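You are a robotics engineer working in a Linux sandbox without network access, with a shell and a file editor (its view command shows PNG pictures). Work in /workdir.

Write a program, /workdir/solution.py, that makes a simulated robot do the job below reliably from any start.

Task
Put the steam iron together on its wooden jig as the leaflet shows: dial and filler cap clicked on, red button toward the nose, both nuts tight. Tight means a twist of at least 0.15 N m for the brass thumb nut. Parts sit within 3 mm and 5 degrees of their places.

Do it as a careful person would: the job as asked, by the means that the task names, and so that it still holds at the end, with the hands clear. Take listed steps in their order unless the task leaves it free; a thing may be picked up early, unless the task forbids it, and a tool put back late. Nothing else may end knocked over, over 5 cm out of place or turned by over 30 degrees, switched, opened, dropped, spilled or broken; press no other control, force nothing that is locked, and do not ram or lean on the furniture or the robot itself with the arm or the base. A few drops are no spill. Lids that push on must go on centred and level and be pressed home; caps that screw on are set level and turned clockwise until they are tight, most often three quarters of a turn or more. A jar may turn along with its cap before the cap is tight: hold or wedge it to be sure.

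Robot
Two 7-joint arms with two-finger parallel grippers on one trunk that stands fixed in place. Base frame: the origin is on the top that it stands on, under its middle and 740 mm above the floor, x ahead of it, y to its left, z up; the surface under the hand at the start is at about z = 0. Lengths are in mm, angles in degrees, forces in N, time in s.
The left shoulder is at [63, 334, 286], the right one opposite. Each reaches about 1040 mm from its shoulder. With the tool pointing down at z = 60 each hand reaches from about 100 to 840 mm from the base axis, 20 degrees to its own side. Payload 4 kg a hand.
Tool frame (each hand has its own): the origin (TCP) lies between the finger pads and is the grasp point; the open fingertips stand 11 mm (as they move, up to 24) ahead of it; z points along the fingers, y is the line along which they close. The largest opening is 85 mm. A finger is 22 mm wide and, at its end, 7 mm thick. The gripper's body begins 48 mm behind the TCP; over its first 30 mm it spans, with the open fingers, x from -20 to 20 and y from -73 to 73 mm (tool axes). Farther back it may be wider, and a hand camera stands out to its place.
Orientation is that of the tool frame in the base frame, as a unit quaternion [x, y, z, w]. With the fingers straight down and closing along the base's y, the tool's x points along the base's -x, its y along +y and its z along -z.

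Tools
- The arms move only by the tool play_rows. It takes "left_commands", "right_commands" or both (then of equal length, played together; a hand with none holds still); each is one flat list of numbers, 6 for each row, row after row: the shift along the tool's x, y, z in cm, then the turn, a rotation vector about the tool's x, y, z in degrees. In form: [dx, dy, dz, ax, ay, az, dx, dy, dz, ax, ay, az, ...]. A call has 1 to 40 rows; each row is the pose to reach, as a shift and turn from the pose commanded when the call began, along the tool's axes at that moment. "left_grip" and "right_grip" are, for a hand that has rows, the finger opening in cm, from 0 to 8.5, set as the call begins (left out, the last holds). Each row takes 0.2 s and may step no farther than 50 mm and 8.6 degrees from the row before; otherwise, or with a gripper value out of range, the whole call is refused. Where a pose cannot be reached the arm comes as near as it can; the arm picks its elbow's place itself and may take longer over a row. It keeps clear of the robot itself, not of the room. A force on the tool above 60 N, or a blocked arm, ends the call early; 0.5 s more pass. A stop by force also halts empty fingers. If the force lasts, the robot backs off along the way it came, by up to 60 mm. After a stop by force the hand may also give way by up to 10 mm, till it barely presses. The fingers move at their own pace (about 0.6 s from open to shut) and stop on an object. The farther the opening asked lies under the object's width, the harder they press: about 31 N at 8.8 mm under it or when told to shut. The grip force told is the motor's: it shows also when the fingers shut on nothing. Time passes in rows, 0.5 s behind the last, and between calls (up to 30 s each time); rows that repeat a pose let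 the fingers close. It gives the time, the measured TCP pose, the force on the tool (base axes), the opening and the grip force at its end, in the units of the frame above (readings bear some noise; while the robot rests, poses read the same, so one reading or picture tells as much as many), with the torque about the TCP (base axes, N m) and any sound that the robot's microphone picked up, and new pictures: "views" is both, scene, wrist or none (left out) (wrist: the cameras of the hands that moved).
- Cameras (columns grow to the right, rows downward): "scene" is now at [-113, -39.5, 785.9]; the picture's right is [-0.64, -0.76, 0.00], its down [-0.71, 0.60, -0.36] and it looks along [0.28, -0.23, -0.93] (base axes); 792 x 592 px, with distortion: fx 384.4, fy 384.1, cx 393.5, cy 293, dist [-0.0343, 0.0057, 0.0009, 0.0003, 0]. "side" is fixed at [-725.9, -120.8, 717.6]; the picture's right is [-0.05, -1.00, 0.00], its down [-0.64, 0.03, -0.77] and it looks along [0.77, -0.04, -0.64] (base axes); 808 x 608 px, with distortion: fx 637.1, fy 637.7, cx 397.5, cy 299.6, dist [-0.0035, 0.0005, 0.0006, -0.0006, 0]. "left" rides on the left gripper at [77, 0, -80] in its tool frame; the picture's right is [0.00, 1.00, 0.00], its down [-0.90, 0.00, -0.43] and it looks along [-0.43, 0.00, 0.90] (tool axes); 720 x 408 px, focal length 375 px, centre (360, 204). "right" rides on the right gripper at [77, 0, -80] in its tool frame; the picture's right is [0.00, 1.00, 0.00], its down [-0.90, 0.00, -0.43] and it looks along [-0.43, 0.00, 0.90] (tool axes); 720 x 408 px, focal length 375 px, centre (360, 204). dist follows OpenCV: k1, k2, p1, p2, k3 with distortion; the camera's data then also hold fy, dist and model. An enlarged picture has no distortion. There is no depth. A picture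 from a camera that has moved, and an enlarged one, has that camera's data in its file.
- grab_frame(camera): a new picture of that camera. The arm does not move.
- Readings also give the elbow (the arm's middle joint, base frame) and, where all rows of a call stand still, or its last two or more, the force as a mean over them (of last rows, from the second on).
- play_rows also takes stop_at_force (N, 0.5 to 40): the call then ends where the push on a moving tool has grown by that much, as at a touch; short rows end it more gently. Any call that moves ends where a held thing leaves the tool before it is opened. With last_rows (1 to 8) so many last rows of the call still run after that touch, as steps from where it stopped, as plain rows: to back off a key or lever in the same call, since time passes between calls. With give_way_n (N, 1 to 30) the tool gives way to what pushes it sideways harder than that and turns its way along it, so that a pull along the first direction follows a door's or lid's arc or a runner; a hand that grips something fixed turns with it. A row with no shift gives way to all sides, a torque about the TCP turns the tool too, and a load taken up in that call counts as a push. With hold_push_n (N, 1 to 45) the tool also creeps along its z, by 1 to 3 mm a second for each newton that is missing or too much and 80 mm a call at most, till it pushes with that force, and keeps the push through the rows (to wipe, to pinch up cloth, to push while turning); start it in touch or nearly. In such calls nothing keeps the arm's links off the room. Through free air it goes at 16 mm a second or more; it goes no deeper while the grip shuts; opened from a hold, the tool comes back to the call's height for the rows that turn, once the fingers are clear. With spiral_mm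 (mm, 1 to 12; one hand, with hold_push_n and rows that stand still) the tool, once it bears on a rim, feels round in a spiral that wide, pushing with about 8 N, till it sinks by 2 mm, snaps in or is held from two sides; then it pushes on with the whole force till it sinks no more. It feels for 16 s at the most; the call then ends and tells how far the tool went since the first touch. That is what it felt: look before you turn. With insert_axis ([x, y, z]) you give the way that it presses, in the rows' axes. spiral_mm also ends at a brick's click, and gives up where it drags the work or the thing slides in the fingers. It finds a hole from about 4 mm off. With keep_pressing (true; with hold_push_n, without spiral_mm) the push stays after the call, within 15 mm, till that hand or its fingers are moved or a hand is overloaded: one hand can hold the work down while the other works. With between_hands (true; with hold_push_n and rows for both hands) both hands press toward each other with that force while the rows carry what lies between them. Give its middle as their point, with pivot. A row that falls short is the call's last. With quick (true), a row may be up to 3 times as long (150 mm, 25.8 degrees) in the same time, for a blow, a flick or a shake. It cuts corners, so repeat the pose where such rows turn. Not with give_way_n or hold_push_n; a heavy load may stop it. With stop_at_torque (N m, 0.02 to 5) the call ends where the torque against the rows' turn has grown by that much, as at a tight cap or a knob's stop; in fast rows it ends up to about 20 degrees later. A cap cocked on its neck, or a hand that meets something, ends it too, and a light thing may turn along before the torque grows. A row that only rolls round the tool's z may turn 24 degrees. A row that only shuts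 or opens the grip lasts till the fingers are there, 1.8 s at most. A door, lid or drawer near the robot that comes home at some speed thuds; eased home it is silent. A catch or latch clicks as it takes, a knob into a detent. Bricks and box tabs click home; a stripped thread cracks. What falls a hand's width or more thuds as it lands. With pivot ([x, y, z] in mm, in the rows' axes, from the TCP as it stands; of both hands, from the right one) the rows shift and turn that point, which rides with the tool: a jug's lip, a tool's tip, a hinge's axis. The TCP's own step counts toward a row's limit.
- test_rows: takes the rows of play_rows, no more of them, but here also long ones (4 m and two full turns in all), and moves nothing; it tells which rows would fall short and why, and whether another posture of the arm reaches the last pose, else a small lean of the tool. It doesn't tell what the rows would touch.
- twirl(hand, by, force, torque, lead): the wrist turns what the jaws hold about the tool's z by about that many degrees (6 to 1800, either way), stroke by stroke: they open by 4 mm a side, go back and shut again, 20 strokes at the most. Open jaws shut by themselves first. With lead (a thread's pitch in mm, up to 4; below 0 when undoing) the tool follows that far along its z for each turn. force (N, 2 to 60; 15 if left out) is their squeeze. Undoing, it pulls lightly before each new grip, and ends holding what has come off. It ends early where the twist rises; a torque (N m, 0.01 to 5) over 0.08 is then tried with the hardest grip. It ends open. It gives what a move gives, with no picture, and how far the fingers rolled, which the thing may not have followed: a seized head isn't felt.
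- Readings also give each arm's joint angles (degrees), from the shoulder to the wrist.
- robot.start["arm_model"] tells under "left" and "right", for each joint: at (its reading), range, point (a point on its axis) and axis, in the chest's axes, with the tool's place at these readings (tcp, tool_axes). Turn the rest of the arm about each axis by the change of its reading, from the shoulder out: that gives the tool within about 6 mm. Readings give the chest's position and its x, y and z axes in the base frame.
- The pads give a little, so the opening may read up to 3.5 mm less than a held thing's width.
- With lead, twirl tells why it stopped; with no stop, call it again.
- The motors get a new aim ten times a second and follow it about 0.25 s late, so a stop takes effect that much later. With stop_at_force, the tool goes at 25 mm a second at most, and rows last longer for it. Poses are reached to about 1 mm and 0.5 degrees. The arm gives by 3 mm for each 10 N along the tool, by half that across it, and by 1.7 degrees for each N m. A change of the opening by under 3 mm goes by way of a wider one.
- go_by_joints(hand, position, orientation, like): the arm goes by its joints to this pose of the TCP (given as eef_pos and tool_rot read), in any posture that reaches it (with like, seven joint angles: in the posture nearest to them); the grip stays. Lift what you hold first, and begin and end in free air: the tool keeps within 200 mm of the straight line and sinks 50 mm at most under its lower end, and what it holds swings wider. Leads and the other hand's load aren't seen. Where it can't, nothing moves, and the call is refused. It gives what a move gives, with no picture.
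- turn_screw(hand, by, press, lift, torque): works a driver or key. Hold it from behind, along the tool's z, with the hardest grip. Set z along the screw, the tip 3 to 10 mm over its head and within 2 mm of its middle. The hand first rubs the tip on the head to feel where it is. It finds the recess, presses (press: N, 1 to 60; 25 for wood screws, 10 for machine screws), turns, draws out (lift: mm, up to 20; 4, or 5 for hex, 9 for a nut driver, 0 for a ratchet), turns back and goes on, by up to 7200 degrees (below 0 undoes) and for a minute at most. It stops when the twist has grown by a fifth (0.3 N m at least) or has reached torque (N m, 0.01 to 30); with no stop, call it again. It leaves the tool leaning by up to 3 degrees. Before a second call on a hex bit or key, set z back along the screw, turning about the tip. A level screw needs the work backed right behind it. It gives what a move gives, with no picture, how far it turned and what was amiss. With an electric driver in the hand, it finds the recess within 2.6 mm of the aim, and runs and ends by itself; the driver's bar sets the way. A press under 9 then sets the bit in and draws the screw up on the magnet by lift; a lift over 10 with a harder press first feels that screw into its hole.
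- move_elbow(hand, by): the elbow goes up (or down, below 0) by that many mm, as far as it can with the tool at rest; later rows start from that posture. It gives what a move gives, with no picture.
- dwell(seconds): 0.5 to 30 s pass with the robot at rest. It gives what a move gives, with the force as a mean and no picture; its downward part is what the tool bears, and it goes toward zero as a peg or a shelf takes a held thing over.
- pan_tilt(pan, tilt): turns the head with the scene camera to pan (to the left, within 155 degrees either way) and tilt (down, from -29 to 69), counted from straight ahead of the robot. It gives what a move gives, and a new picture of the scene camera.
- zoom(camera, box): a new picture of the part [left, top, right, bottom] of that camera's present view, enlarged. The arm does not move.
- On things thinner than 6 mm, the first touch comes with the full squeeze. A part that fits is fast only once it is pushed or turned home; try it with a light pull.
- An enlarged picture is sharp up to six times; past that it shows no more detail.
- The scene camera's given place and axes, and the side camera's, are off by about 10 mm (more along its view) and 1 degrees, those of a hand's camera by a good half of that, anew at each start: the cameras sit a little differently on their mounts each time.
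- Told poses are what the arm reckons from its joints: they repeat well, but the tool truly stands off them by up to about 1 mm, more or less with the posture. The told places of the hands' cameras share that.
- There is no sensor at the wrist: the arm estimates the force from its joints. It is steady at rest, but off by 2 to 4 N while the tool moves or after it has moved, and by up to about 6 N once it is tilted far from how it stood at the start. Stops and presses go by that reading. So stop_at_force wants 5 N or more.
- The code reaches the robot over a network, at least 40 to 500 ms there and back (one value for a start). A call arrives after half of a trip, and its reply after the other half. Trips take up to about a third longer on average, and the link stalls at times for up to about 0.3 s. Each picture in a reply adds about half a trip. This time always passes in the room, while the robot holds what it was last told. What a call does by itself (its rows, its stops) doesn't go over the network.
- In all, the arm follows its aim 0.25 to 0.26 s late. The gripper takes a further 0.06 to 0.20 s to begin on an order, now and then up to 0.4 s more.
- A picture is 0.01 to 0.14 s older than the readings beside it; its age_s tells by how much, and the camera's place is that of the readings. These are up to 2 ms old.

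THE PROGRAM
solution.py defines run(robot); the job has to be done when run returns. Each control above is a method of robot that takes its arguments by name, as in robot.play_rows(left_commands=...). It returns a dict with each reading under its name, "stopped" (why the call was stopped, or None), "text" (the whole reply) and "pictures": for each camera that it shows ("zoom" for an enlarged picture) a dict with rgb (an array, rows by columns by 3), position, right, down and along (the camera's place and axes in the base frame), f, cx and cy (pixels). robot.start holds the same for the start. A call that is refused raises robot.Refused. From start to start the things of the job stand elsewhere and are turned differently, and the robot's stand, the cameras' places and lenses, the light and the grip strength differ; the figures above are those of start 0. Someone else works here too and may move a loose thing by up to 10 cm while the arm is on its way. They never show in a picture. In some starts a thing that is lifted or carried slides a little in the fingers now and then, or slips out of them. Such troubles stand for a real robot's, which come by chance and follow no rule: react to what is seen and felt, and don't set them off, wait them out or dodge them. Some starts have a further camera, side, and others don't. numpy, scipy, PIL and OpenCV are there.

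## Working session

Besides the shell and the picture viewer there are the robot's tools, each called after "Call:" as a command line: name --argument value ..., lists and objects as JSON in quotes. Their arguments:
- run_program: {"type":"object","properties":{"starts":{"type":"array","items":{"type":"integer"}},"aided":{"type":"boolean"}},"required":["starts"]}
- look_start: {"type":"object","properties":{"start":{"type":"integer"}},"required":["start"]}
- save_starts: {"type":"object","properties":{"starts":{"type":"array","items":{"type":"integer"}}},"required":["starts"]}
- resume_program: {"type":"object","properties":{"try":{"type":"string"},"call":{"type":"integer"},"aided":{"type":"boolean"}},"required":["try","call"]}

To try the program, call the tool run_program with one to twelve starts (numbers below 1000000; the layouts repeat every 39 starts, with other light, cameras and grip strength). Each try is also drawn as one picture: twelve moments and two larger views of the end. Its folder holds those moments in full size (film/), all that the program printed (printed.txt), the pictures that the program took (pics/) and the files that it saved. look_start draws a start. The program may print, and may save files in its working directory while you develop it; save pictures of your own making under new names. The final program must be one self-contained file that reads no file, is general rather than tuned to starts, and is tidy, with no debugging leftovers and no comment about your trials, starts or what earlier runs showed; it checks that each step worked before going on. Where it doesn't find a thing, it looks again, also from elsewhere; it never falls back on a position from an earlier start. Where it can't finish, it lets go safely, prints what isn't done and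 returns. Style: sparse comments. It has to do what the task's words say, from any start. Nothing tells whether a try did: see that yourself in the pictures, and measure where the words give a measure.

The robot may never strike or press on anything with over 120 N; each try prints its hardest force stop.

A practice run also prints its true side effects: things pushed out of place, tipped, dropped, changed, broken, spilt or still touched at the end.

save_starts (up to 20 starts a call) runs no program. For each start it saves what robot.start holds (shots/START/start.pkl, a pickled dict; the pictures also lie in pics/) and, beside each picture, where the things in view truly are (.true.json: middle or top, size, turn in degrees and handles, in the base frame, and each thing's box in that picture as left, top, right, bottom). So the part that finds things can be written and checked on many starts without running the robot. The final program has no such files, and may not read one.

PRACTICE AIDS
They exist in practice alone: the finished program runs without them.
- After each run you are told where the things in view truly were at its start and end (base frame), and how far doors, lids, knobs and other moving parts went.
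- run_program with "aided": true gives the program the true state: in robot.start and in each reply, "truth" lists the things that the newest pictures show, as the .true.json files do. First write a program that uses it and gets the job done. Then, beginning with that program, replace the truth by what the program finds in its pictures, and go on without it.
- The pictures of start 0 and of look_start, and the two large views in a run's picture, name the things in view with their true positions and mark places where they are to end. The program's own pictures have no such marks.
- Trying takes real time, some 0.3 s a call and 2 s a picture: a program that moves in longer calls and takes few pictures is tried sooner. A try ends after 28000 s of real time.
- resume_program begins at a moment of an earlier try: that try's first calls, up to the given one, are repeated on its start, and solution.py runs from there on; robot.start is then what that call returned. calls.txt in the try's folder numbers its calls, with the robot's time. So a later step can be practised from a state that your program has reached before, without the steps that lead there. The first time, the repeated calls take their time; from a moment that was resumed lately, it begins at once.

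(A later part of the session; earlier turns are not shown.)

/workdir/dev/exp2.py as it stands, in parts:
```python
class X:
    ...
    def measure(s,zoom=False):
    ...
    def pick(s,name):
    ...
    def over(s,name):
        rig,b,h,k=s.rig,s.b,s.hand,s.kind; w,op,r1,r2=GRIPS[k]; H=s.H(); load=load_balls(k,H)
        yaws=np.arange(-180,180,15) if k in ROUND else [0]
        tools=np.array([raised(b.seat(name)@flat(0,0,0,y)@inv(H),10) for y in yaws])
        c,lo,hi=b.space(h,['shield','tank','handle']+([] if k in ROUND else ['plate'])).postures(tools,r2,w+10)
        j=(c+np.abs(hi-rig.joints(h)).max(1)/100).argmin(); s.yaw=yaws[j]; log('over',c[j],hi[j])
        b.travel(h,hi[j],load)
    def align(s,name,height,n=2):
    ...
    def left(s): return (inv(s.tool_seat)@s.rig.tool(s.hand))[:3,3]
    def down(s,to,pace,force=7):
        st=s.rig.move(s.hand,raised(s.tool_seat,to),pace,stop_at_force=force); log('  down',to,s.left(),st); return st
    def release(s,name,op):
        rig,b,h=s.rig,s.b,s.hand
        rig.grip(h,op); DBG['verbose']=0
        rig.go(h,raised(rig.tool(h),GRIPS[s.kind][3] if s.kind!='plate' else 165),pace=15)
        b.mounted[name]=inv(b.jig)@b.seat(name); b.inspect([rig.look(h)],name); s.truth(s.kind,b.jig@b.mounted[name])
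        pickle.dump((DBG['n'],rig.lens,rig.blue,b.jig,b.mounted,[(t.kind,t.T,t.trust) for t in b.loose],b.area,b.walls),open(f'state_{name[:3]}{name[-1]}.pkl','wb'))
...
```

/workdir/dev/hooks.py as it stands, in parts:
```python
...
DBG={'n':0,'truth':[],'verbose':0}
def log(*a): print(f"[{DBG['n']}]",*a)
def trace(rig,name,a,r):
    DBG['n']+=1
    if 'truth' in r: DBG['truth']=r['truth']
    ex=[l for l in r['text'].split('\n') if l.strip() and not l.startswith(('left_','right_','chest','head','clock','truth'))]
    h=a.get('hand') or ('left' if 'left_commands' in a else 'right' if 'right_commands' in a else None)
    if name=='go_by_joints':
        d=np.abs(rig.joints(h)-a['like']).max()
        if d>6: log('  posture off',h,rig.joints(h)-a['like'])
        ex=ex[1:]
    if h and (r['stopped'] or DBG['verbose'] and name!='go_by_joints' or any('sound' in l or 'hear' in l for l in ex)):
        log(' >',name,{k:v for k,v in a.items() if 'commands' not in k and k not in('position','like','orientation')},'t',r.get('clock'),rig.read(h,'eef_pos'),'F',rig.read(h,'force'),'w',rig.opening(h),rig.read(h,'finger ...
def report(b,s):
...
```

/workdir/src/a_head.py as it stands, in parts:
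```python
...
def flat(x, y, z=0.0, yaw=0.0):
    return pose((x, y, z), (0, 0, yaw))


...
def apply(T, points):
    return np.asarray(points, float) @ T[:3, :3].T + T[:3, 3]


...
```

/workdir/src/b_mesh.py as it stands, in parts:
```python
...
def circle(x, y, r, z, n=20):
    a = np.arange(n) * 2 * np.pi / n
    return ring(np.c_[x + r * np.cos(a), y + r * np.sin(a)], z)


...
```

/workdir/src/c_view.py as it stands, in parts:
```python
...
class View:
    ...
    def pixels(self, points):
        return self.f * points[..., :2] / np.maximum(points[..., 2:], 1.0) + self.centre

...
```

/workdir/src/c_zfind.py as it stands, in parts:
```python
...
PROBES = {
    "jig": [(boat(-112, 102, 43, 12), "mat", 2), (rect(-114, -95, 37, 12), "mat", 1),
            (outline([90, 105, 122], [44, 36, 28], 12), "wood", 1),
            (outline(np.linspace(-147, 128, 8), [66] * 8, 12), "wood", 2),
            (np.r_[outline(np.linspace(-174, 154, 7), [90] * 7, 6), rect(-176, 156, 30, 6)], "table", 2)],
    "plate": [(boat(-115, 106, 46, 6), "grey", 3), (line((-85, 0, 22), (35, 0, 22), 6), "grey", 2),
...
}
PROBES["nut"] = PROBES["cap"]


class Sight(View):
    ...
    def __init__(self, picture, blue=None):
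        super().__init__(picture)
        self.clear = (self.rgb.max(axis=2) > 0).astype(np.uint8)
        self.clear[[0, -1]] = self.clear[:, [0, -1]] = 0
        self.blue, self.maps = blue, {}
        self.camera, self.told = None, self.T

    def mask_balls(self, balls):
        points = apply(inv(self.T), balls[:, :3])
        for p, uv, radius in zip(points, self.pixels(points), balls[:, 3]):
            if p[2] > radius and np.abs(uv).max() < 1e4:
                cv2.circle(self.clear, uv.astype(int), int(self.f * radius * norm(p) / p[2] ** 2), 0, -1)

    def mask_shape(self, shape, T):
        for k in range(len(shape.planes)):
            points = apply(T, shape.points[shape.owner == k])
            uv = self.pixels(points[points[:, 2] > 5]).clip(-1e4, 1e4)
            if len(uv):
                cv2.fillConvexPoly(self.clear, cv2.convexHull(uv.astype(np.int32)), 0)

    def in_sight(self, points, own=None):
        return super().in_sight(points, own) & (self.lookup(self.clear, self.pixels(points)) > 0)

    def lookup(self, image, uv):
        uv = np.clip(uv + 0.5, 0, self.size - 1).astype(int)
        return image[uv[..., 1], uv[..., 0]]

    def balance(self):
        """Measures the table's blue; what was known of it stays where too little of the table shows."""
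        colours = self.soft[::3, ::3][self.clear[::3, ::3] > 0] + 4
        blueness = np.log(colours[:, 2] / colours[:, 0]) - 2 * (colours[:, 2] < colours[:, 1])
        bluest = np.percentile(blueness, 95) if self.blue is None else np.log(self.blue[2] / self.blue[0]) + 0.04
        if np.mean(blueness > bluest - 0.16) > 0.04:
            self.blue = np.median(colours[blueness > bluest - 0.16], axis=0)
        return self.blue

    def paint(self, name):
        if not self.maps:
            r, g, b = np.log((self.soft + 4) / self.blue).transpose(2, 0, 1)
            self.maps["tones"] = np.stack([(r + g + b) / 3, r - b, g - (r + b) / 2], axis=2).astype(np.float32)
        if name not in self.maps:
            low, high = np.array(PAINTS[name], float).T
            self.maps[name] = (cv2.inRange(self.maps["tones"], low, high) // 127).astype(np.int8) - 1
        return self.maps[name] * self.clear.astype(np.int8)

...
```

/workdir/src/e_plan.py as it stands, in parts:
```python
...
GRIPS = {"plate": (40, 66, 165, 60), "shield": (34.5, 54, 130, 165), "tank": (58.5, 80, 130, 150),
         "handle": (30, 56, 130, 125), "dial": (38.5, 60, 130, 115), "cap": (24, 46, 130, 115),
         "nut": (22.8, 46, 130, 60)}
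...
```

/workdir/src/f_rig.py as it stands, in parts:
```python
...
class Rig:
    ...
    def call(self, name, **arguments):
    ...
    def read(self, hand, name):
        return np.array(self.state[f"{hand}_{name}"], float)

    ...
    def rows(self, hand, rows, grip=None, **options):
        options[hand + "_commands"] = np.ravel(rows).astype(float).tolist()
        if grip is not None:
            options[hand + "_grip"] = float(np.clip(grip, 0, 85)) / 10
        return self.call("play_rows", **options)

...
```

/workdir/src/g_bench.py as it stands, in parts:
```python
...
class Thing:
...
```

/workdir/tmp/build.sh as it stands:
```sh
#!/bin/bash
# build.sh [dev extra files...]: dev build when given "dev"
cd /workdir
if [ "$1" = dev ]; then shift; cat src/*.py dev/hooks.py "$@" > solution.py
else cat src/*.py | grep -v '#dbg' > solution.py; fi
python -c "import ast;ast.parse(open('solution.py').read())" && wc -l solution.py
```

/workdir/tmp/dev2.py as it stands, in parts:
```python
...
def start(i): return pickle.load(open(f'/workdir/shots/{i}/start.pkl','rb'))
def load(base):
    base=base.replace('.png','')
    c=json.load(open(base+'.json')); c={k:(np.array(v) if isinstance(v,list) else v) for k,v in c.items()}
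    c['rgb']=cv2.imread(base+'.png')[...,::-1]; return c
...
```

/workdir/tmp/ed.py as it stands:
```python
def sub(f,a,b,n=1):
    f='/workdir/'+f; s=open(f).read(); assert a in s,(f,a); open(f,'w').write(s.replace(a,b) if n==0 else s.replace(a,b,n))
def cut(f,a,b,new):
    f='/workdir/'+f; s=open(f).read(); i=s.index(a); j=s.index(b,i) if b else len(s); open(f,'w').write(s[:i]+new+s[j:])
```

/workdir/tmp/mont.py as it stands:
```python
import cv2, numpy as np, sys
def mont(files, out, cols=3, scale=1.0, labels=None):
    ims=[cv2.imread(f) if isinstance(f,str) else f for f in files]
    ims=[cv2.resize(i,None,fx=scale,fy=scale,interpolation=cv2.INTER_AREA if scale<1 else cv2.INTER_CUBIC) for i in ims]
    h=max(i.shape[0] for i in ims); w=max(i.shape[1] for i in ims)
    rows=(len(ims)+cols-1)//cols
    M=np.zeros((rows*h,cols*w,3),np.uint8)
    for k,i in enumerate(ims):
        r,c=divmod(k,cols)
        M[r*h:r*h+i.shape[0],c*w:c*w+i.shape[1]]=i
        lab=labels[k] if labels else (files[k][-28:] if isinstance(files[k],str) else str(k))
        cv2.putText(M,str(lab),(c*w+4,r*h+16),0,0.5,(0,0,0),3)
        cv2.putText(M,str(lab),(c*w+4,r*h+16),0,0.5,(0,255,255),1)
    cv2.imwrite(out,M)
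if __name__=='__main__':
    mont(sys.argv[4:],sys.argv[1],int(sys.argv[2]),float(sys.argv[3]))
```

```bash
cd /workdir && cat dev/exp2.py; cat tmp/dev2.py tmp/t8.py tmp/t5.py tmp/ed.py; ls runs/008_start28 | head -50
```

```text
class X:
    def __init__(s,robot):
        s.rig=Rig(robot); s.b=Bench(s.rig)
    def truth(s,kind,T):
        c=[t for t in DBG['truth'] if NAMES.get(t['name'])==kind]
        if c:
            t=min(c,key=lambda t:norm(T[:2,3]-t['centre'][:2])); log('   TRUE',kind,t['centre'],t['yaw'],t['tilt'],t.get('foot_top_z'),'est',T[:3,3],round(yaw_of(T),2),round(lean_of(T),2))
    def measure(s,zoom=False):
        rig=s.rig; sight=rig.look(s.hand); S=[sight]; k=s.kind
        if zoom: S.append(rig.magnify(sight,apply(sight.T@s.seen,np.r_[HULLS[k].points*1.2,HULLS[k].points*1.2-[0,0,30]])))
        st=s.seen
        x,sh,n,se=fit([(v,SHAPES[k],lambda x:st@nudge(x)) for v in S],np.zeros(6),[3,3,3,2,2,.01 if k in ROUND else 2],(4,2.5,1.5,1,.7))
        s.seen=st@nudge(x); H=MOUNT@rig.lens[s.hand]@s.seen
        log('  held',round(sh,2),n,x,'se',se,'lean',round(lean_of(sight.T@s.seen),2)); s.truth(k,sight.T@s.seen)
        snap('held',S[-1],[(SHAPES[k],s.seen)],2)
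        for v in S: v.mask_shape(SHAPES[k],s.seen@np.diag([1.02,1.04,1.02,1]))
        return S
    def H(s): return MOUNT@s.rig.lens[s.hand]@s.seen
    def pick(s,name):
        rig,b=s.rig,s.b; k=kind_of(name); w,op,r1,r2=GRIPS[k]; gc,G=grips(k); gc[np.arange(len(gc))%6>0]+=10
        for it in range(4):
            best=(np.inf,)
            for t in [t for t in b.loose if t.kind==k]:
                for h in HANDS:
                    c1,lo,hi=b.space(h,[t]).postures(t.T@G,r1,op)
                    c2,_,_=b.space(h,['shield','tank','handle']+([] if k in ROUND else ['plate'])).postures(raised(b.seat(name)@G,10),r2,w+10)
                    if k in ROUND: c2=np.tile(c2.reshape(-1,6).min(0),len(G)//6)
                    c=c1+c2+gc+np.abs(hi-rig.joints(h)).max(1)/100; j=c.argmin()
                    if c[j]<best[0]: best=(c[j],h,t,G[j],hi[j])
            c,h,t,g,hi=best; log('plan',name,h,round(c,1),hi)
            if it and norm((inv(rig.tool(h))@raised(t.T@g,r1))[:3,3])<25 and norm(turn_of(inv(rig.tool(h))@t.T@g))<12: break
            rig.grip(h,op); b.travel(h,hi); rig.go(h,raised(t.T@g,r1)); b.note(rig.look(h))
        s.hand,s.kind=h,k
        T=t.T
        rig.go(h,raised(T@g,45 if k!='plate' else 115),1.5)
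        v=rig.look(h); T2,sh=v.settle(k,T,(4,3,2,1.2)); log('  close look',(inv(T)@T2)[:3,3],round(sh,2)); T=T2; s.truth(k,T)
        rig.go(h,raised(T@g,28 if k!='plate' else 108),.8)
        DBG['verbose']=1
        st=rig.move(h,T@g,4,stop_at_force=7)
        log('  at grasp',(inv(T@g)@rig.tool(h))[:3,3])
        if not st: rig.go(h,T@g,.6)
        rig.grip(h,0); rig.call('dwell',seconds=.5,)
        f0=rig.read(h,'force'); s.seen=inv(rig.tool(h)@MOUNT@rig.lens[h])@T; b.loose.remove(t)
        s.measure(k in ROUND)
        rig.move(h,raised(rig.tool(h),30),8); rig.call('dwell',seconds=.5); log('  weight',rig.read(h,'force'),rig.read(h,'ft_torque'))
        s.measure(k in ROUND)
        DBG['verbose']=0
        rig.go(h,raised(T@g,r1))
    def over(s,name):
        rig,b,h,k=s.rig,s.b,s.hand,s.kind; w,op,r1,r2=GRIPS[k]; H=s.H(); load=load_balls(k,H)
        yaws=np.arange(-180,180,15) if k in ROUND else [0]
        tools=np.array([raised(b.seat(name)@flat(0,0,0,y)@inv(H),10) for y in yaws])
        c,lo,hi=b.space(h,['shield','tank','handle']+([] if k in ROUND else ['plate'])).postures(tools,r2,w+10)
        j=(c+np.abs(hi-rig.joints(h)).max(1)/100).argmin(); s.yaw=yaws[j]; log('over',c[j],hi[j])
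        b.travel(h,hi[j],load)
    def align(s,name,height,n=2):
        rig,b,h,k=s.rig,s.b,s.hand,s.kind
        rig.go(h,raised(b.seat(name)@flat(0,0,0,s.yaw)@inv(s.H()),height+2),1.5,pace=12)
        for it in range(n):
            S=s.measure(k in ROUND); b.inspect(S)
            goal=raised(b.seat(name)@flat(0,0,0,s.yaw),height); now=S[0].T@s.seen
            E=inv(goal)@now; log('  off',E[:3,3],turn_of(E))
            s.tool_seat=raised(goal@inv(now)@rig.tool(h),-height)
            rig.go(h,raised(s.tool_seat,height),.35)
    def left(s): return (inv(s.tool_seat)@s.rig.tool(s.hand))[:3,3]
    def down(s,to,pace,force=7):
        st=s.rig.move(s.hand,raised(s.tool_seat,to),pace,stop_at_force=force); log('  down',to,s.left(),st); return st
    def release(s,name,op):
        rig,b,h=s.rig,s.b,s.hand
        rig.grip(h,op); DBG['verbose']=0
        rig.go(h,raised(rig.tool(h),GRIPS[s.kind][3] if s.kind!='plate' else 165),pace=15)
        b.mounted[name]=inv(b.jig)@b.seat(name); b.inspect([rig.look(h)],name); s.truth(s.kind,b.jig@b.mounted[name])
        pickle.dump((DBG['n'],rig.lens,rig.blue,b.jig,b.mounted,[(t.kind,t.T,t.trust) for t in b.loose],b.area,b.walls),open(f'state_{name[:3]}{name[-1]}.pkl','wb'))
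def run(robot):
    s=X(robot); rig,b=s.rig,s.b
    b.survey(); b.floor=0; log('walls',[(n[:2],round(o)) for n,o in b.walls],rig.state['clock'])
    for t in b.loose:
        c=[u for u in robot.start['truth'] if NAMES.get(u['name'])==t.kind]
        if c: log(t.kind,round(min(norm(t.T[:2,3]-u['centre'][:2]) for u in c)))
    s.pick('plate'); s.over('plate'); s.align('plate',14); DBG['verbose']=1; s.down(-2,1.5); s.release('plate',60)
    s.pick('shield'); s.over('shield'); s.align('shield',138,1); s.down(28,5); s.align('shield',26,1); DBG['verbose']=1; s.down(9.5,1.5); s.release('shield',46)
    s.pick('tank'); s.over('tank'); s.align('tank',117); DBG['verbose']=1
    if not s.down(103,1): s.down(8,4,10); s.down(-2,1.5)
    s.release('tank',75)
    for name,hv in (('dial',17),('cap',15)):
        s.pick(name); s.over(name); s.align(name,hv); DBG['verbose']=1
        s.down(-2,1); 
        for F in (15,30,45):
            r=rig.rows(s.hand,np.zeros((8,6)),hold_push_n=F); log('  push',F,s.left())
            if 'click' in r['text']: break
        s.measure(True); s.release(name,GRIPS[name][1])
    s.pick('handle'); s.over('handle'); s.align('handle',89); DBG['verbose']=1
    if not s.down(75,1): s.down(8,4,10); s.down(-2,1.5)
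    s.release('handle',52)
    name='nut 1'
    s.pick(name); s.over(name); s.align(name,24); DBG['verbose']=1; s.down(8,1)
    s.measure(True)
    for i in range(6):
        r=rig.call('twirl',hand=s.hand,by=720 if i else 360,force=15,torque=.25,lead=.8); log('  twirl',s.left(),r['text'][:10],rig.read(s.hand,'ft_torque'))
        if r['stopped']: break
    s.release(name,46)
import pickle,sys,json,os,glob,time
sys.path.insert(0,'/workdir/tmp')
from mont import mont
for f in sorted(glob.glob("/workdir/src/*.py"))+["/workdir/dev/hooks.py"]: exec(compile(open(f).read(),f,'exec'))
np.set_printoptions(precision=2,suppress=True,linewidth=170)
def draw(view,shape,T,img=None,col=(255,0,255),s=1):
    if img is None: img=cv2.resize(view.rgb[...,::-1],None,fx=s,fy=s,interpolation=cv2.INTER_CUBIC)
    i=shape.seen_from(inv(T)[:3,3]); P=apply(T,shape.points[i]); ok=view.in_sight(P)
    for u in (view.pixels(P[ok])+.5)*s-.5: cv2.circle(img,(int(u[0]*16),int(u[1]*16)),12,col,-1,cv2.LINE_AA,4)
    return img
def truth(i):
    T={}
    for f in glob.glob(f'/workdir/shots/{i}/pics/*.true.json'):
        for t in json.load(open(f))['things']: T[(t['name'],tuple(t['centre']))]=t
    return list(T.values())
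def start(i): return pickle.load(open(f'/workdir/shots/{i}/start.pkl','rb'))
def load(base):
    base=base.replace('.png','')
    c=json.load(open(base+'.json')); c={k:(np.array(v) if isinstance(v,list) else v) for k,v in c.items()}
    c['rgb']=cv2.imread(base+'.png')[...,::-1]; return c
NAMES={'sole plate':'plate','cream heat shield':'shield','green water tank':'tank','grey handle':'handle','black heat dial':'dial','yellow filler cap':'cap','brass thumb nut':'nut','leaflet':'leaflet'}
def layout(i):
    s=start(i); tr=truth(i)
    arms={h:Arm(s['arm_model'][h],np.array(s['chest position'])) for h in HANDS}
    things=[(NAMES[t['name']],flat(*t['centre'][:2],0,t['yaw'])) for t in tr]
    return s,arms,things
def room(i):
    J,_=pickle.load(open('/workdir/tmp/jigs.pkl','rb'))[i]
    s,arms,things=layout(i)
    walls=[]
    for n,d in ((-J[:3,1],480),(-J[:3,0],690)):
        off=n@J[:3,3]-d+30
        off=min(off,min(n@a.shoulder for a in arms.values())-75)
        walls.append((n,off))
    return s,arms,things,J,walls
def wsight(png,opening=85,lens=np.eye(4),blue=None):
    s=Sight(load(png) if isinstance(png,str) else png,blue); s.camera='left'; s.T=s.told@lens
    s.mask_shape(fingers(opening),inv(MOUNT@lens)); s.balance(); return s
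def fit6(s,shape,T0,reaches=(12,8,5,3,2,1.5),spread=[10,10,10,3,3,3]):
    st=inv(s.T)@T0
    x,sh,n,se=fit([(s,shape,lambda x:st@pose(x[:3],x[3:]))],np.zeros(6),spread,reaches)
    return st@pose(x[:3],x[3:]),sh,n,se
exec(open('/workdir/tmp/dev2.py').read())
class Fake:
    class Refused(Exception): pass
    def __init__(s,i): s.start=start(i)
def mk(i):
    rig=Rig(Fake(i)); b=Bench(rig)
    def follow(h,P):
        rig.state[h+'_joint angles']=list(P[-1]); rig.n+=len(P)
    rig.follow=follow; rig.n=0
    b.measure_table(rig.sight('scene',rig.state['pictures']['scene']))
    return rig,b
if __name__=='__main__':
  for i in range(39):
    rig,b=mk(i); t0=time.time()
    for hand, arm in rig.arms.items():
        tool = arm.forward(rig.joints(hand))[2]
        rig.follow(hand, arm.reach(rig.joints(hand)[None], raised(tool, max(360 - tool[0, 2, 3], 10)))[0])
    o=''
    for hand in HANDS: b.park(hand,capsule((0, 0, 600), (*b.area.mean(axis=0), 0), 150, 8))
    print(i,len(b.walls),[int(rig.joints(h)[k]) for h in HANDS for k in (0,1)],rig.n,round(time.time()-t0,1),end=' | ')
exec(open('/workdir/tmp/dev2.py').read())
for i in map(int,sys.argv[1:]) if len(sys.argv)>1 else range(39):
    s,arms,things,J,walls=room(i); t0=time.time()
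    loose=list(things); stack=[('jig',J)]; I=raised(J,12); out=[]
    for name,seat in SEATS.items():
        k=kind_of(name); j=[n for n,(kk,T) in enumerate(loose) if kk==k][0]; T=loose[j][1]
        w,op,r1,r2=GRIPS[k]; gc,G=grips(k); rest=loose[:j]+loose[j+1:]; res=[]
        for h in HANDS:
            o=arms[HANDS[1-HANDS.index(h)]]; others=np.r_[o.stand,capsule(o.shoulder,o.shoulder+[0,0,420],55,8)]
            sp=Space(arms[h],rest+stack,walls,others)
            c1,_,_=sp.postures(T@G,r1,op)
            sp=Space(arms[h],rest+stack[:1]+(stack[1:2] if k in ROUND else []),walls,others)
            c2,_,_=sp.postures(raised(I@seat@G,8),r2,w+10)
            if k in ROUND:
                c1=c1.reshape(-1,6).min(0); c2=c2.reshape(-1,6).min(0); g=gc[:6].copy()
                if k=='nut': g[1:]=np.inf
                res.append(((c1+c2+g).min(),(c1+gc[:6]).min(),(c2+g).min()))
            else:
                g=gc.copy()
                if k=='plate': g[np.arange(len(g))%6>0]=np.inf
                res.append(((c1+c2+g).min(),(c1+g).min(),(c2+g).min()))
        res=np.array(res); b=res[:,0].argmin()
        out.append(f'{name[:2]}:{"LR"[b]}{res[b,0]:.0f}' if np.isfinite(res[b,0]) else f'{name[:2]}:RELAY{res[:,1].round()}{res[:,2].round()}'+(f'@{T[:2,3]}{yaw_of(T):.0f}' if np.isinf(res[:,1]).all() else ''))
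        loose=rest; stack.append((k,I@seat))
    print(i,' '.join(out),f'{time.time()-t0:.0f}s')
def sub(f,a,b,n=1):
    f='/workdir/'+f; s=open(f).read(); assert a in s,(f,a); open(f,'w').write(s.replace(a,b) if n==0 else s.replace(a,b,n))
def cut(f,a,b,new):
    f='/workdir/'+f; s=open(f).read(); i=s.index(a); j=s.index(b,i) if b else len(s); open(f,'w').write(s[:i]+new+s[j:])
calls.txt
d080_held.jpg
d083_held.jpg
d088_held.jpg
d088_insp0.jpg
d093_held.jpg
d093_insp0.jpg
d101_insp0.jpg
film
film.png
pics
printed.txt
solution.py
state_plae.pkl
```

View /workdir/runs/008_start28/film.png

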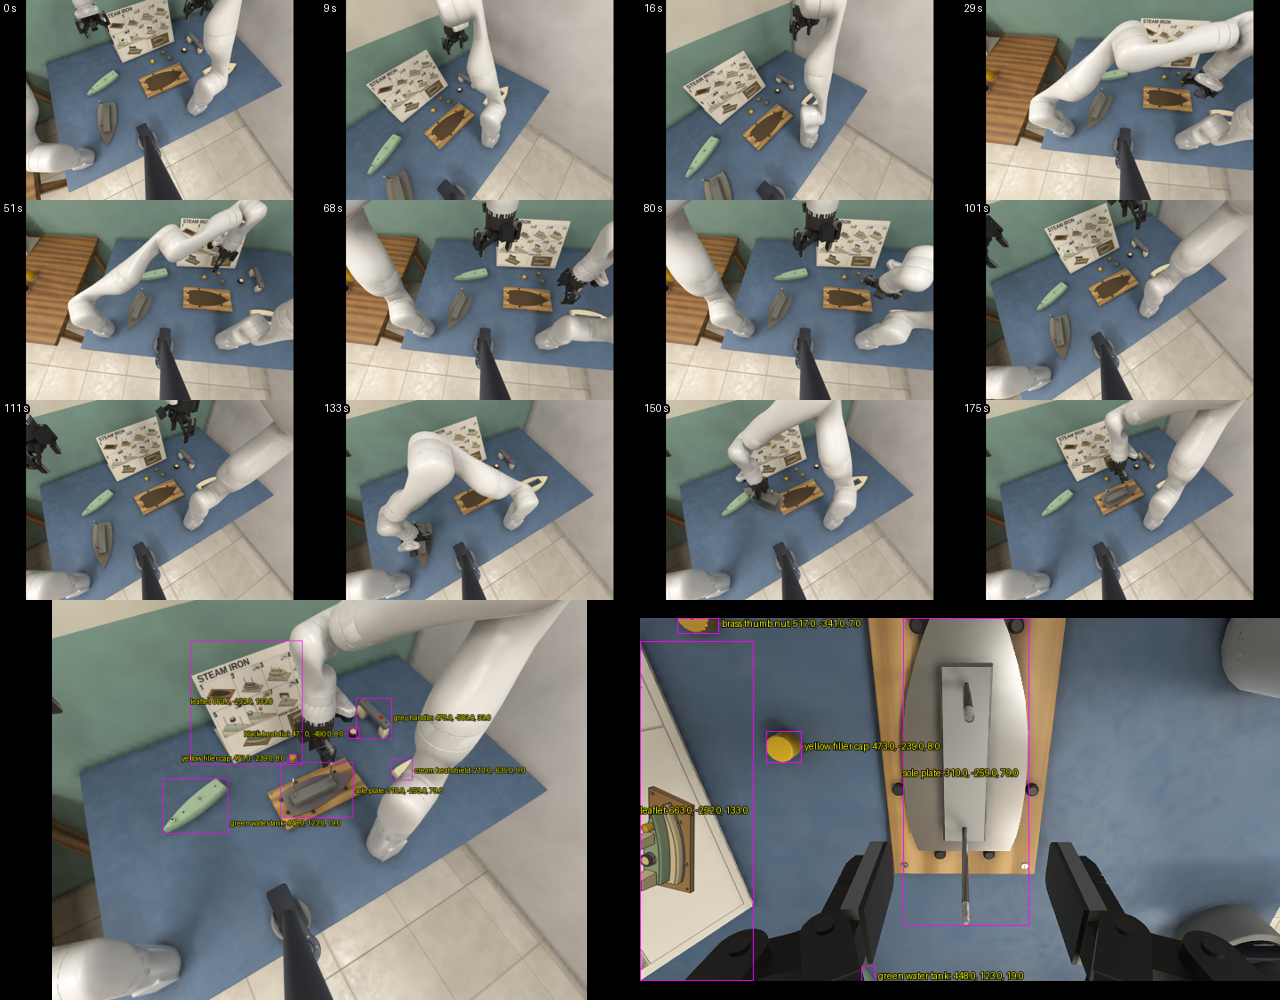

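```bash
cd /workdir && python tmp/mont.py tmp/m.png 2 0.6 runs/008_start28/d080_held.jpg runs/008_start28/d088_held.jpg runs/008_start28/d088_insp0.jpg runs/008_start28/d101_insp0.jpg; cat runs/008_start28/calls.txt | cut -c1-120 | tail -45
```

```text
57 104.8 s zoom
58 105.1 s zoom
59 105.4 s zoom
60 107.3 s pan_tilt
61 109.2 s zoom
62 109.5 s zoom
63 111.2 s pan_tilt
64 113.2 s play_rows
65 115.4 s go_by_joints
66 117.9 s go_by_joints
67 120.6 s go_by_joints
68 121.7 s play_rows
69 121.8 s grab_frame
70 123.9 s play_rows
71 124.1 s grab_frame
72 125.2 s play_rows
73 131.6 s play_rows
74 132.6 s play_rows
75 133.7 s play_rows
76 134.8 s play_rows
77 135.8 s play_rows
78 137.5 s play_rows
79 138.7 s dwell
80 138.9 s grab_frame
81 140.7 s play_rows
82 141.9 s dwell
83 142.1 s grab_frame
84 144.3 s play_rows
85 150.2 s go_by_joints
86 156.1 s go_by_joints
87 158.0 s play_rows
88 158.2 s grab_frame
89 159.3 s play_rows
90 160.4 s play_rows
91 161.5 s play_rows
92 162.6 s play_rows
93 162.7 s grab_frame
94 163.9 s play_rows
95 165.0 s play_rows
96 166.1 s play_rows
97 167.2 s play_rows
98 170.2 s play_rows
99 171.8 s play_rows
100 175.1 s play_rows
101 175.3 s grab_frame
```

View /workdir/tmp/m.png

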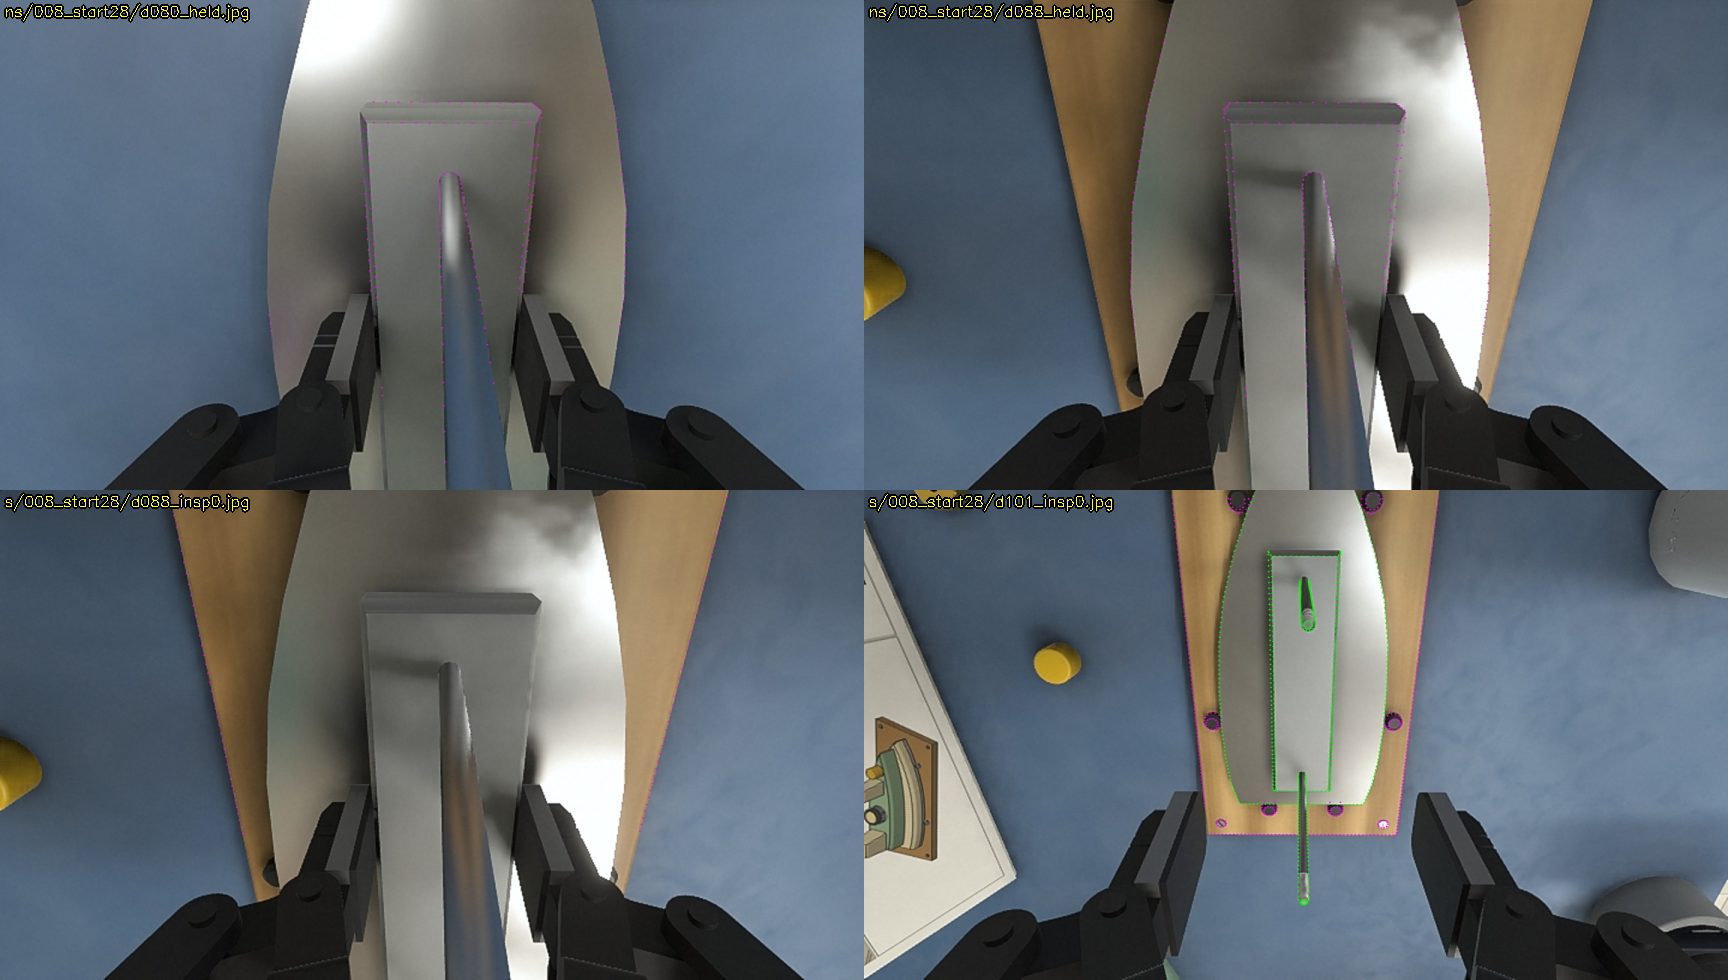

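```bash
cd /workdir && python - <<'E'
exec(open('tmp/ed.py').read())
# depth-aware masks
sub('src/c_zfind.py','''        self.clear = (self.rgb.max(axis=2) > 0).astype(np.uint8)
        self.clear[[0, -1]] = self.clear[:, [0, -1]] = 0
''','''        self.depth = np.where(self.rgb.max(axis=2) > 0, FAR, 0).astype(np.float32)
        self.depth[[0, -1]] = self.depth[:, [0, -1]] = 0
''')
cut('src/c_zfind.py','    def mask_balls(','    def lookup(','''    def mask_balls(self, balls):
        points = apply(inv(self.T), balls[:, :3])
        for k in np.argsort(balls[:, 3] - points[:, 2]):
            p, uv, radius = points[k], self.pixels(points[k]), balls[k, 3]
            if p[2] > radius and np.abs(uv).max() < 1e4:
                cv2.circle(self.depth, uv.astype(int), int(self.f * radius * norm(p) / p[2] ** 2), p[2] - radius, -1)

    def mask_shape(self, shape, T):
        for k in range(len(shape.planes)):
            points = apply(T, shape.points[shape.owner == k])
            uv = self.pixels(points[points[:, 2] > 5]).clip(-1e4, 1e4)
            if len(uv):
                cv2.fillConvexPoly(self.depth, cv2.convexHull(uv.astype(np.int32)), 0)

    def in_sight(self, points, own=None):
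        return super().in_sight(points, own) & (self.lookup(self.depth, self.pixels(points)) > points[:, 2])

''')
sub('src/c_zfind.py','self.soft[::3, ::3][self.clear[::3, ::3] > 0]','self.soft[::3, ::3][self.depth[::3, ::3] == FAR]')
sub('src/c_zfind.py','self.maps[name] * self.clear.astype(np.int8)','self.maps[name] * (self.depth == FAR)')
sub('src/c_zfind.py','PROBES["nut"] = PROBES["cap"]\n','PROBES["nut"] = PROBES["cap"]\nFAR = 1e4\n')
sub('dev/hooks.py',"'|',r['stopped'],'|',' / '.join(ex)[:400])","'|',short(r['stopped']),'|',short(' / '.join(ex)))")
sub('dev/hooks.py',"def trace(","""import re
def short(t):
    t=str(t)
    t=re.sub(r"(left|right) joints allow a turn about the tool's z of: \\[.*?\\]",'',t)
    t=t.replace('the force on the tool changed by as much as was asked','FORCE').replace("the commanded pose now lies on the row's line, as far along as the tool got",'').replace(' (right hand)','').replace(' (left hand)','').replace('stopped in row','row')
    return t[:420]
def trace(""")
s=open('dev/exp2.py').read()
open('dev/x.py','w').write(s[:s.index('def run(robot)')]+'''
def restore(robot,f,i):
    st=pickle.load(open(f'/workdir/shots/{i}/start.pkl','rb'))
    robot.start.setdefault('arm_model',st['arm_model'])
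    s=X(robot); rig,b=s.rig,s.b
    DBG['n'],rig.lens,rig.blue,b.jig,b.mounted,L,b.area,b.walls=pickle.load(open('/workdir/runs/'+f,'rb'))
    b.loose=[Thing(*l) for l in L]; b.floor=0; b.doubt=10
    return s,rig,b
''')
E
cat > dev/exp3.py <<'E'
def run(robot):
    s,rig,b=restore(robot,'008_start28/state_plae.pkl',28)
    import glob,json
    tr=[t for f in glob.glob('/workdir/shots/28/pics/*.true.json') for t in json.load(open(f))['things'] if t['name']=='cream heat shield'][0]
    b.loose.append(Thing('shield',flat(*tr['centre'][:2],0,tr['yaw']),.5))
    s.pick('shield'); s.over('shield'); s.align('shield',138,1); s.down(28,5); s.align('shield',26,1); DBG['verbose']=1; s.down(9.5,1.5); s.release('shield',46)
    s.pick('tank'); s.over('tank'); s.align('tank',117); DBG['verbose']=1
    if not s.down(103,1): s.down(8,4,10); s.down(-2,1.5)
    s.release('tank',75)
    for name,hv in (('dial',17),('cap',15)):
        s.pick(name); s.over(name); s.align(name,hv); DBG['verbose']=1
        s.down(-2,1); 
        for F in (15,30,45):
            r=rig.rows(s.hand,np.zeros((8,6)),hold_push_n=F); log('  push',F,s.left())
            if 'click' in r['text']: break
        s.measure(True); s.release(name,GRIPS[name][1])
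    s.pick('handle'); s.over('handle'); s.align('handle',89); DBG['verbose']=1
    if not s.down(75,1): s.down(8,4,10); s.down(-2,1.5)
    s.release('handle',52)
    name='nut 1'
    s.pick(name); s.over(name); s.align(name,24); DBG['verbose']=1; s.down(8,1)
    s.measure(True)
    for i in range(6):
        r=rig.call('twirl',hand=s.hand,by=720 if i else 360,force=15,torque=.25,lead=.8); log('  twirl',s.left(),r['text'][:10],rig.read(s.hand,'ft_torque'))
        if r['stopped']: break
    s.release(name,46)
E
tmp/build.sh dev dev/x.py dev/exp3.py
```

```text
1234 solution.py
```

Call:
resume_program --try "008_start28" --call 101 --aided true

```text
start 28: the program ran to its end; ended at 712 s after 251 calls; force stops 0; side effects: none; picture: runs/009_start28/film.png
truly, at the start (base frame, mm): sole plate middle [189.0, 173.0, 67.0], turned 163.0 degrees; cream heat shield middle [210.0, -635.0, 9.0], turned -91.0 degrees; green water tank middle [448.0, 123.0, 19.0], turned 110.0 degrees; grey handle middle [479.0, -583.0, 33.0], turned -177.0 degrees; black heat dial middle [471.0, -490.0, 8.0], turned 55.0 degrees; yellow filler cap middle [473.0, -239.0, 8.0], turned 4.0 degrees; brass thumb nut middle [451.0, -358.0, 7.0], turned 75.0 degrees; brass thumb nut middle [517.0, -341.0, 7.0], turned -46.0 degrees; leaflet middle [663.0, -252.0, 133.0], turned -86.0 degrees
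truly, at the end (base frame, mm): sole plate middle [310.0, -259.0, 79.0], turned -90.0 degrees; cream heat shield middle [310.0, -258.0, 27.0], turned -90.0 degrees; green water tank middle [310.0, -258.0, 54.0], turned -90.0 degrees; grey handle middle [310.0, -230.0, 97.0], turned -90.0 degrees; black heat dial middle [310.0, -231.0, 72.0], turned 129.0 degrees; yellow filler cap middle [310.0, -331.0, 74.0], turned 19.0 degrees; brass thumb nut middle [309.0, -169.0, 136.0], turned 171.0 degrees; brass thumb nut middle [517.0, -341.0, 7.0], turned -46.0 degrees; leaflet middle [663.0, -252.0, 133.0], turned -86.0 degrees
 -0.  ] ca[0. 0. 0.] ha[-0.01 -0.28 -0.17]
[332]   off [-0.63  0.87  1.25] [ 0.12 -0.35  0.18]
[338]   held 0.9 167 [-0.01  0.01 -0.01  0.04  0.02  0.  ] se [0.12 0.11 0.2  0.27 0.29 0.01] lean 0.5
[338]    TRUE nut [311.0, -169.0, 161.0] 135.0 1 [154.0, 168.0] est [ 310.94 -167.97  154.12] 59.64 0.5
[338]   inspect 0.85 1144 [-0.1  -0.29 -0.21  0.07 -0.16  0.06] pl[-0.08 -0.03  0.01] sh[-0.04 -0.07 -0.05] ta[ 0.08 -0.04 -0.  ] di[-0.1  -0.08 -0.  ] ca[0. 0. 0.] ha[ 0.02 -0.14 -0.08]
[338]   off [-0.61 -0.35 -0.05] [ 0.13 -0.34 -0.38]
[343]  > play_rows {'stop_at_force': 7} t 507.7 [ 312.1 -172.5  165.4] F [-1.4 -3.1  0. ] w 22.7 23.2 | None | 
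[343]   down 8 [ 0.13  0.05 -7.92] None
[345]   held 0.86 170 [ 0.03  0.05  0.05  0.21 -0.12  0.  ] se [0.11 0.1  0.19 0.28 0.29 0.01] lean 0.47
[345]    TRUE nut [311.0, -169.0, 145.0] 136.0 1 [138.0, 152.0] est [ 311.78 -167.45  138.36] 60.17 0.47
[346]  > twirl {'hand': 'right', 'by': 360, 'force': 15, 'torque': 0.25, 'lead': 0.8} t 532.5 [ 312.  -169.2  165.6] F [ 0.3 -1.7  1. ] w 35.3 0.1 | None | fingers rolled: 360.0 / strokes: 3
[346]   twirl [ 3.4   0.51 -8.07] clock: 532 [ 0.29 -0.17  0.03]
[347]  > twirl {'hand': 'right', 'by': 720, 'force': 15, 'torque': 0.25, 'lead': 0.8} t 592.1 [ 310.2 -169.4  164.2] F [-1.3 -1.3  0.4] w 35.3 0.0 | None | fingers rolled: 720.0 / strokes: 6
[347]   twirl [ 3.49 -1.3  -6.67] clock: 592 [ 0.34 -0.3   0.03]
[348]  > twirl {'hand': 'right', 'by': 720, 'force': 15, 'torque': 0.25, 'lead': 0.8} t 651.1 [ 309.8 -169.5  163.9] F [-0.3 -1.7  1. ] w 35.3 0.1 | None | fingers rolled: 720.0 / strokes: 6
[348]   twirl [ 3.46 -1.71 -6.37] clock: 651 [ 0.32 -0.17  0.01]
[349]  > twirl {'hand': 'right', 'by': 720, 'force': 15, 'torque': 0.25, 'lead': 0.8} t 708.4 [ 309.6 -169.4  163.8] F [-0.3 -1.5  1.3] w 35.3 0.0 | it turns too hard, or the strokes slip, at about 0.17 N m | fingers rolled: 630.0 / strokes: 6 / stopped: it turns too hard, or the strokes slip, at about 0.17 N m
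[349]   twirl [ 3.59 -1.89 -6.27] clock: 708 [ 0.29 -0.15  0.02]
[350]  > play_rows {'right_grip': 4.6} t 709.9 [ 309.6 -169.3  163.8] F [-0.1 -1.5  1.6] w 46.1 0.1 | None | 
[352]   inspect 0.81 1539 [ 0.24 -0.1   0.01  0.47 -0.11  0.  ] pl[ 0.17 -0.83  0.15] sh[ 0.19 -0.97  0.16] ta[-0.29 -0.66  0.15] di[-0.21 -0.74 -0.  ] ca[ 0.05 -0.04  0.  ] ha[-0.17 -0.11  0.21] nu[ 0.92 -0.76 -0.37  0.05  0.7  -0.02]
[352]    TRUE nut [309.0, -169.0, 136.0] 171.0 0 [130.0, 143.0] est [ 310.08 -168.42  129.8 ] -90.0 0.83
```

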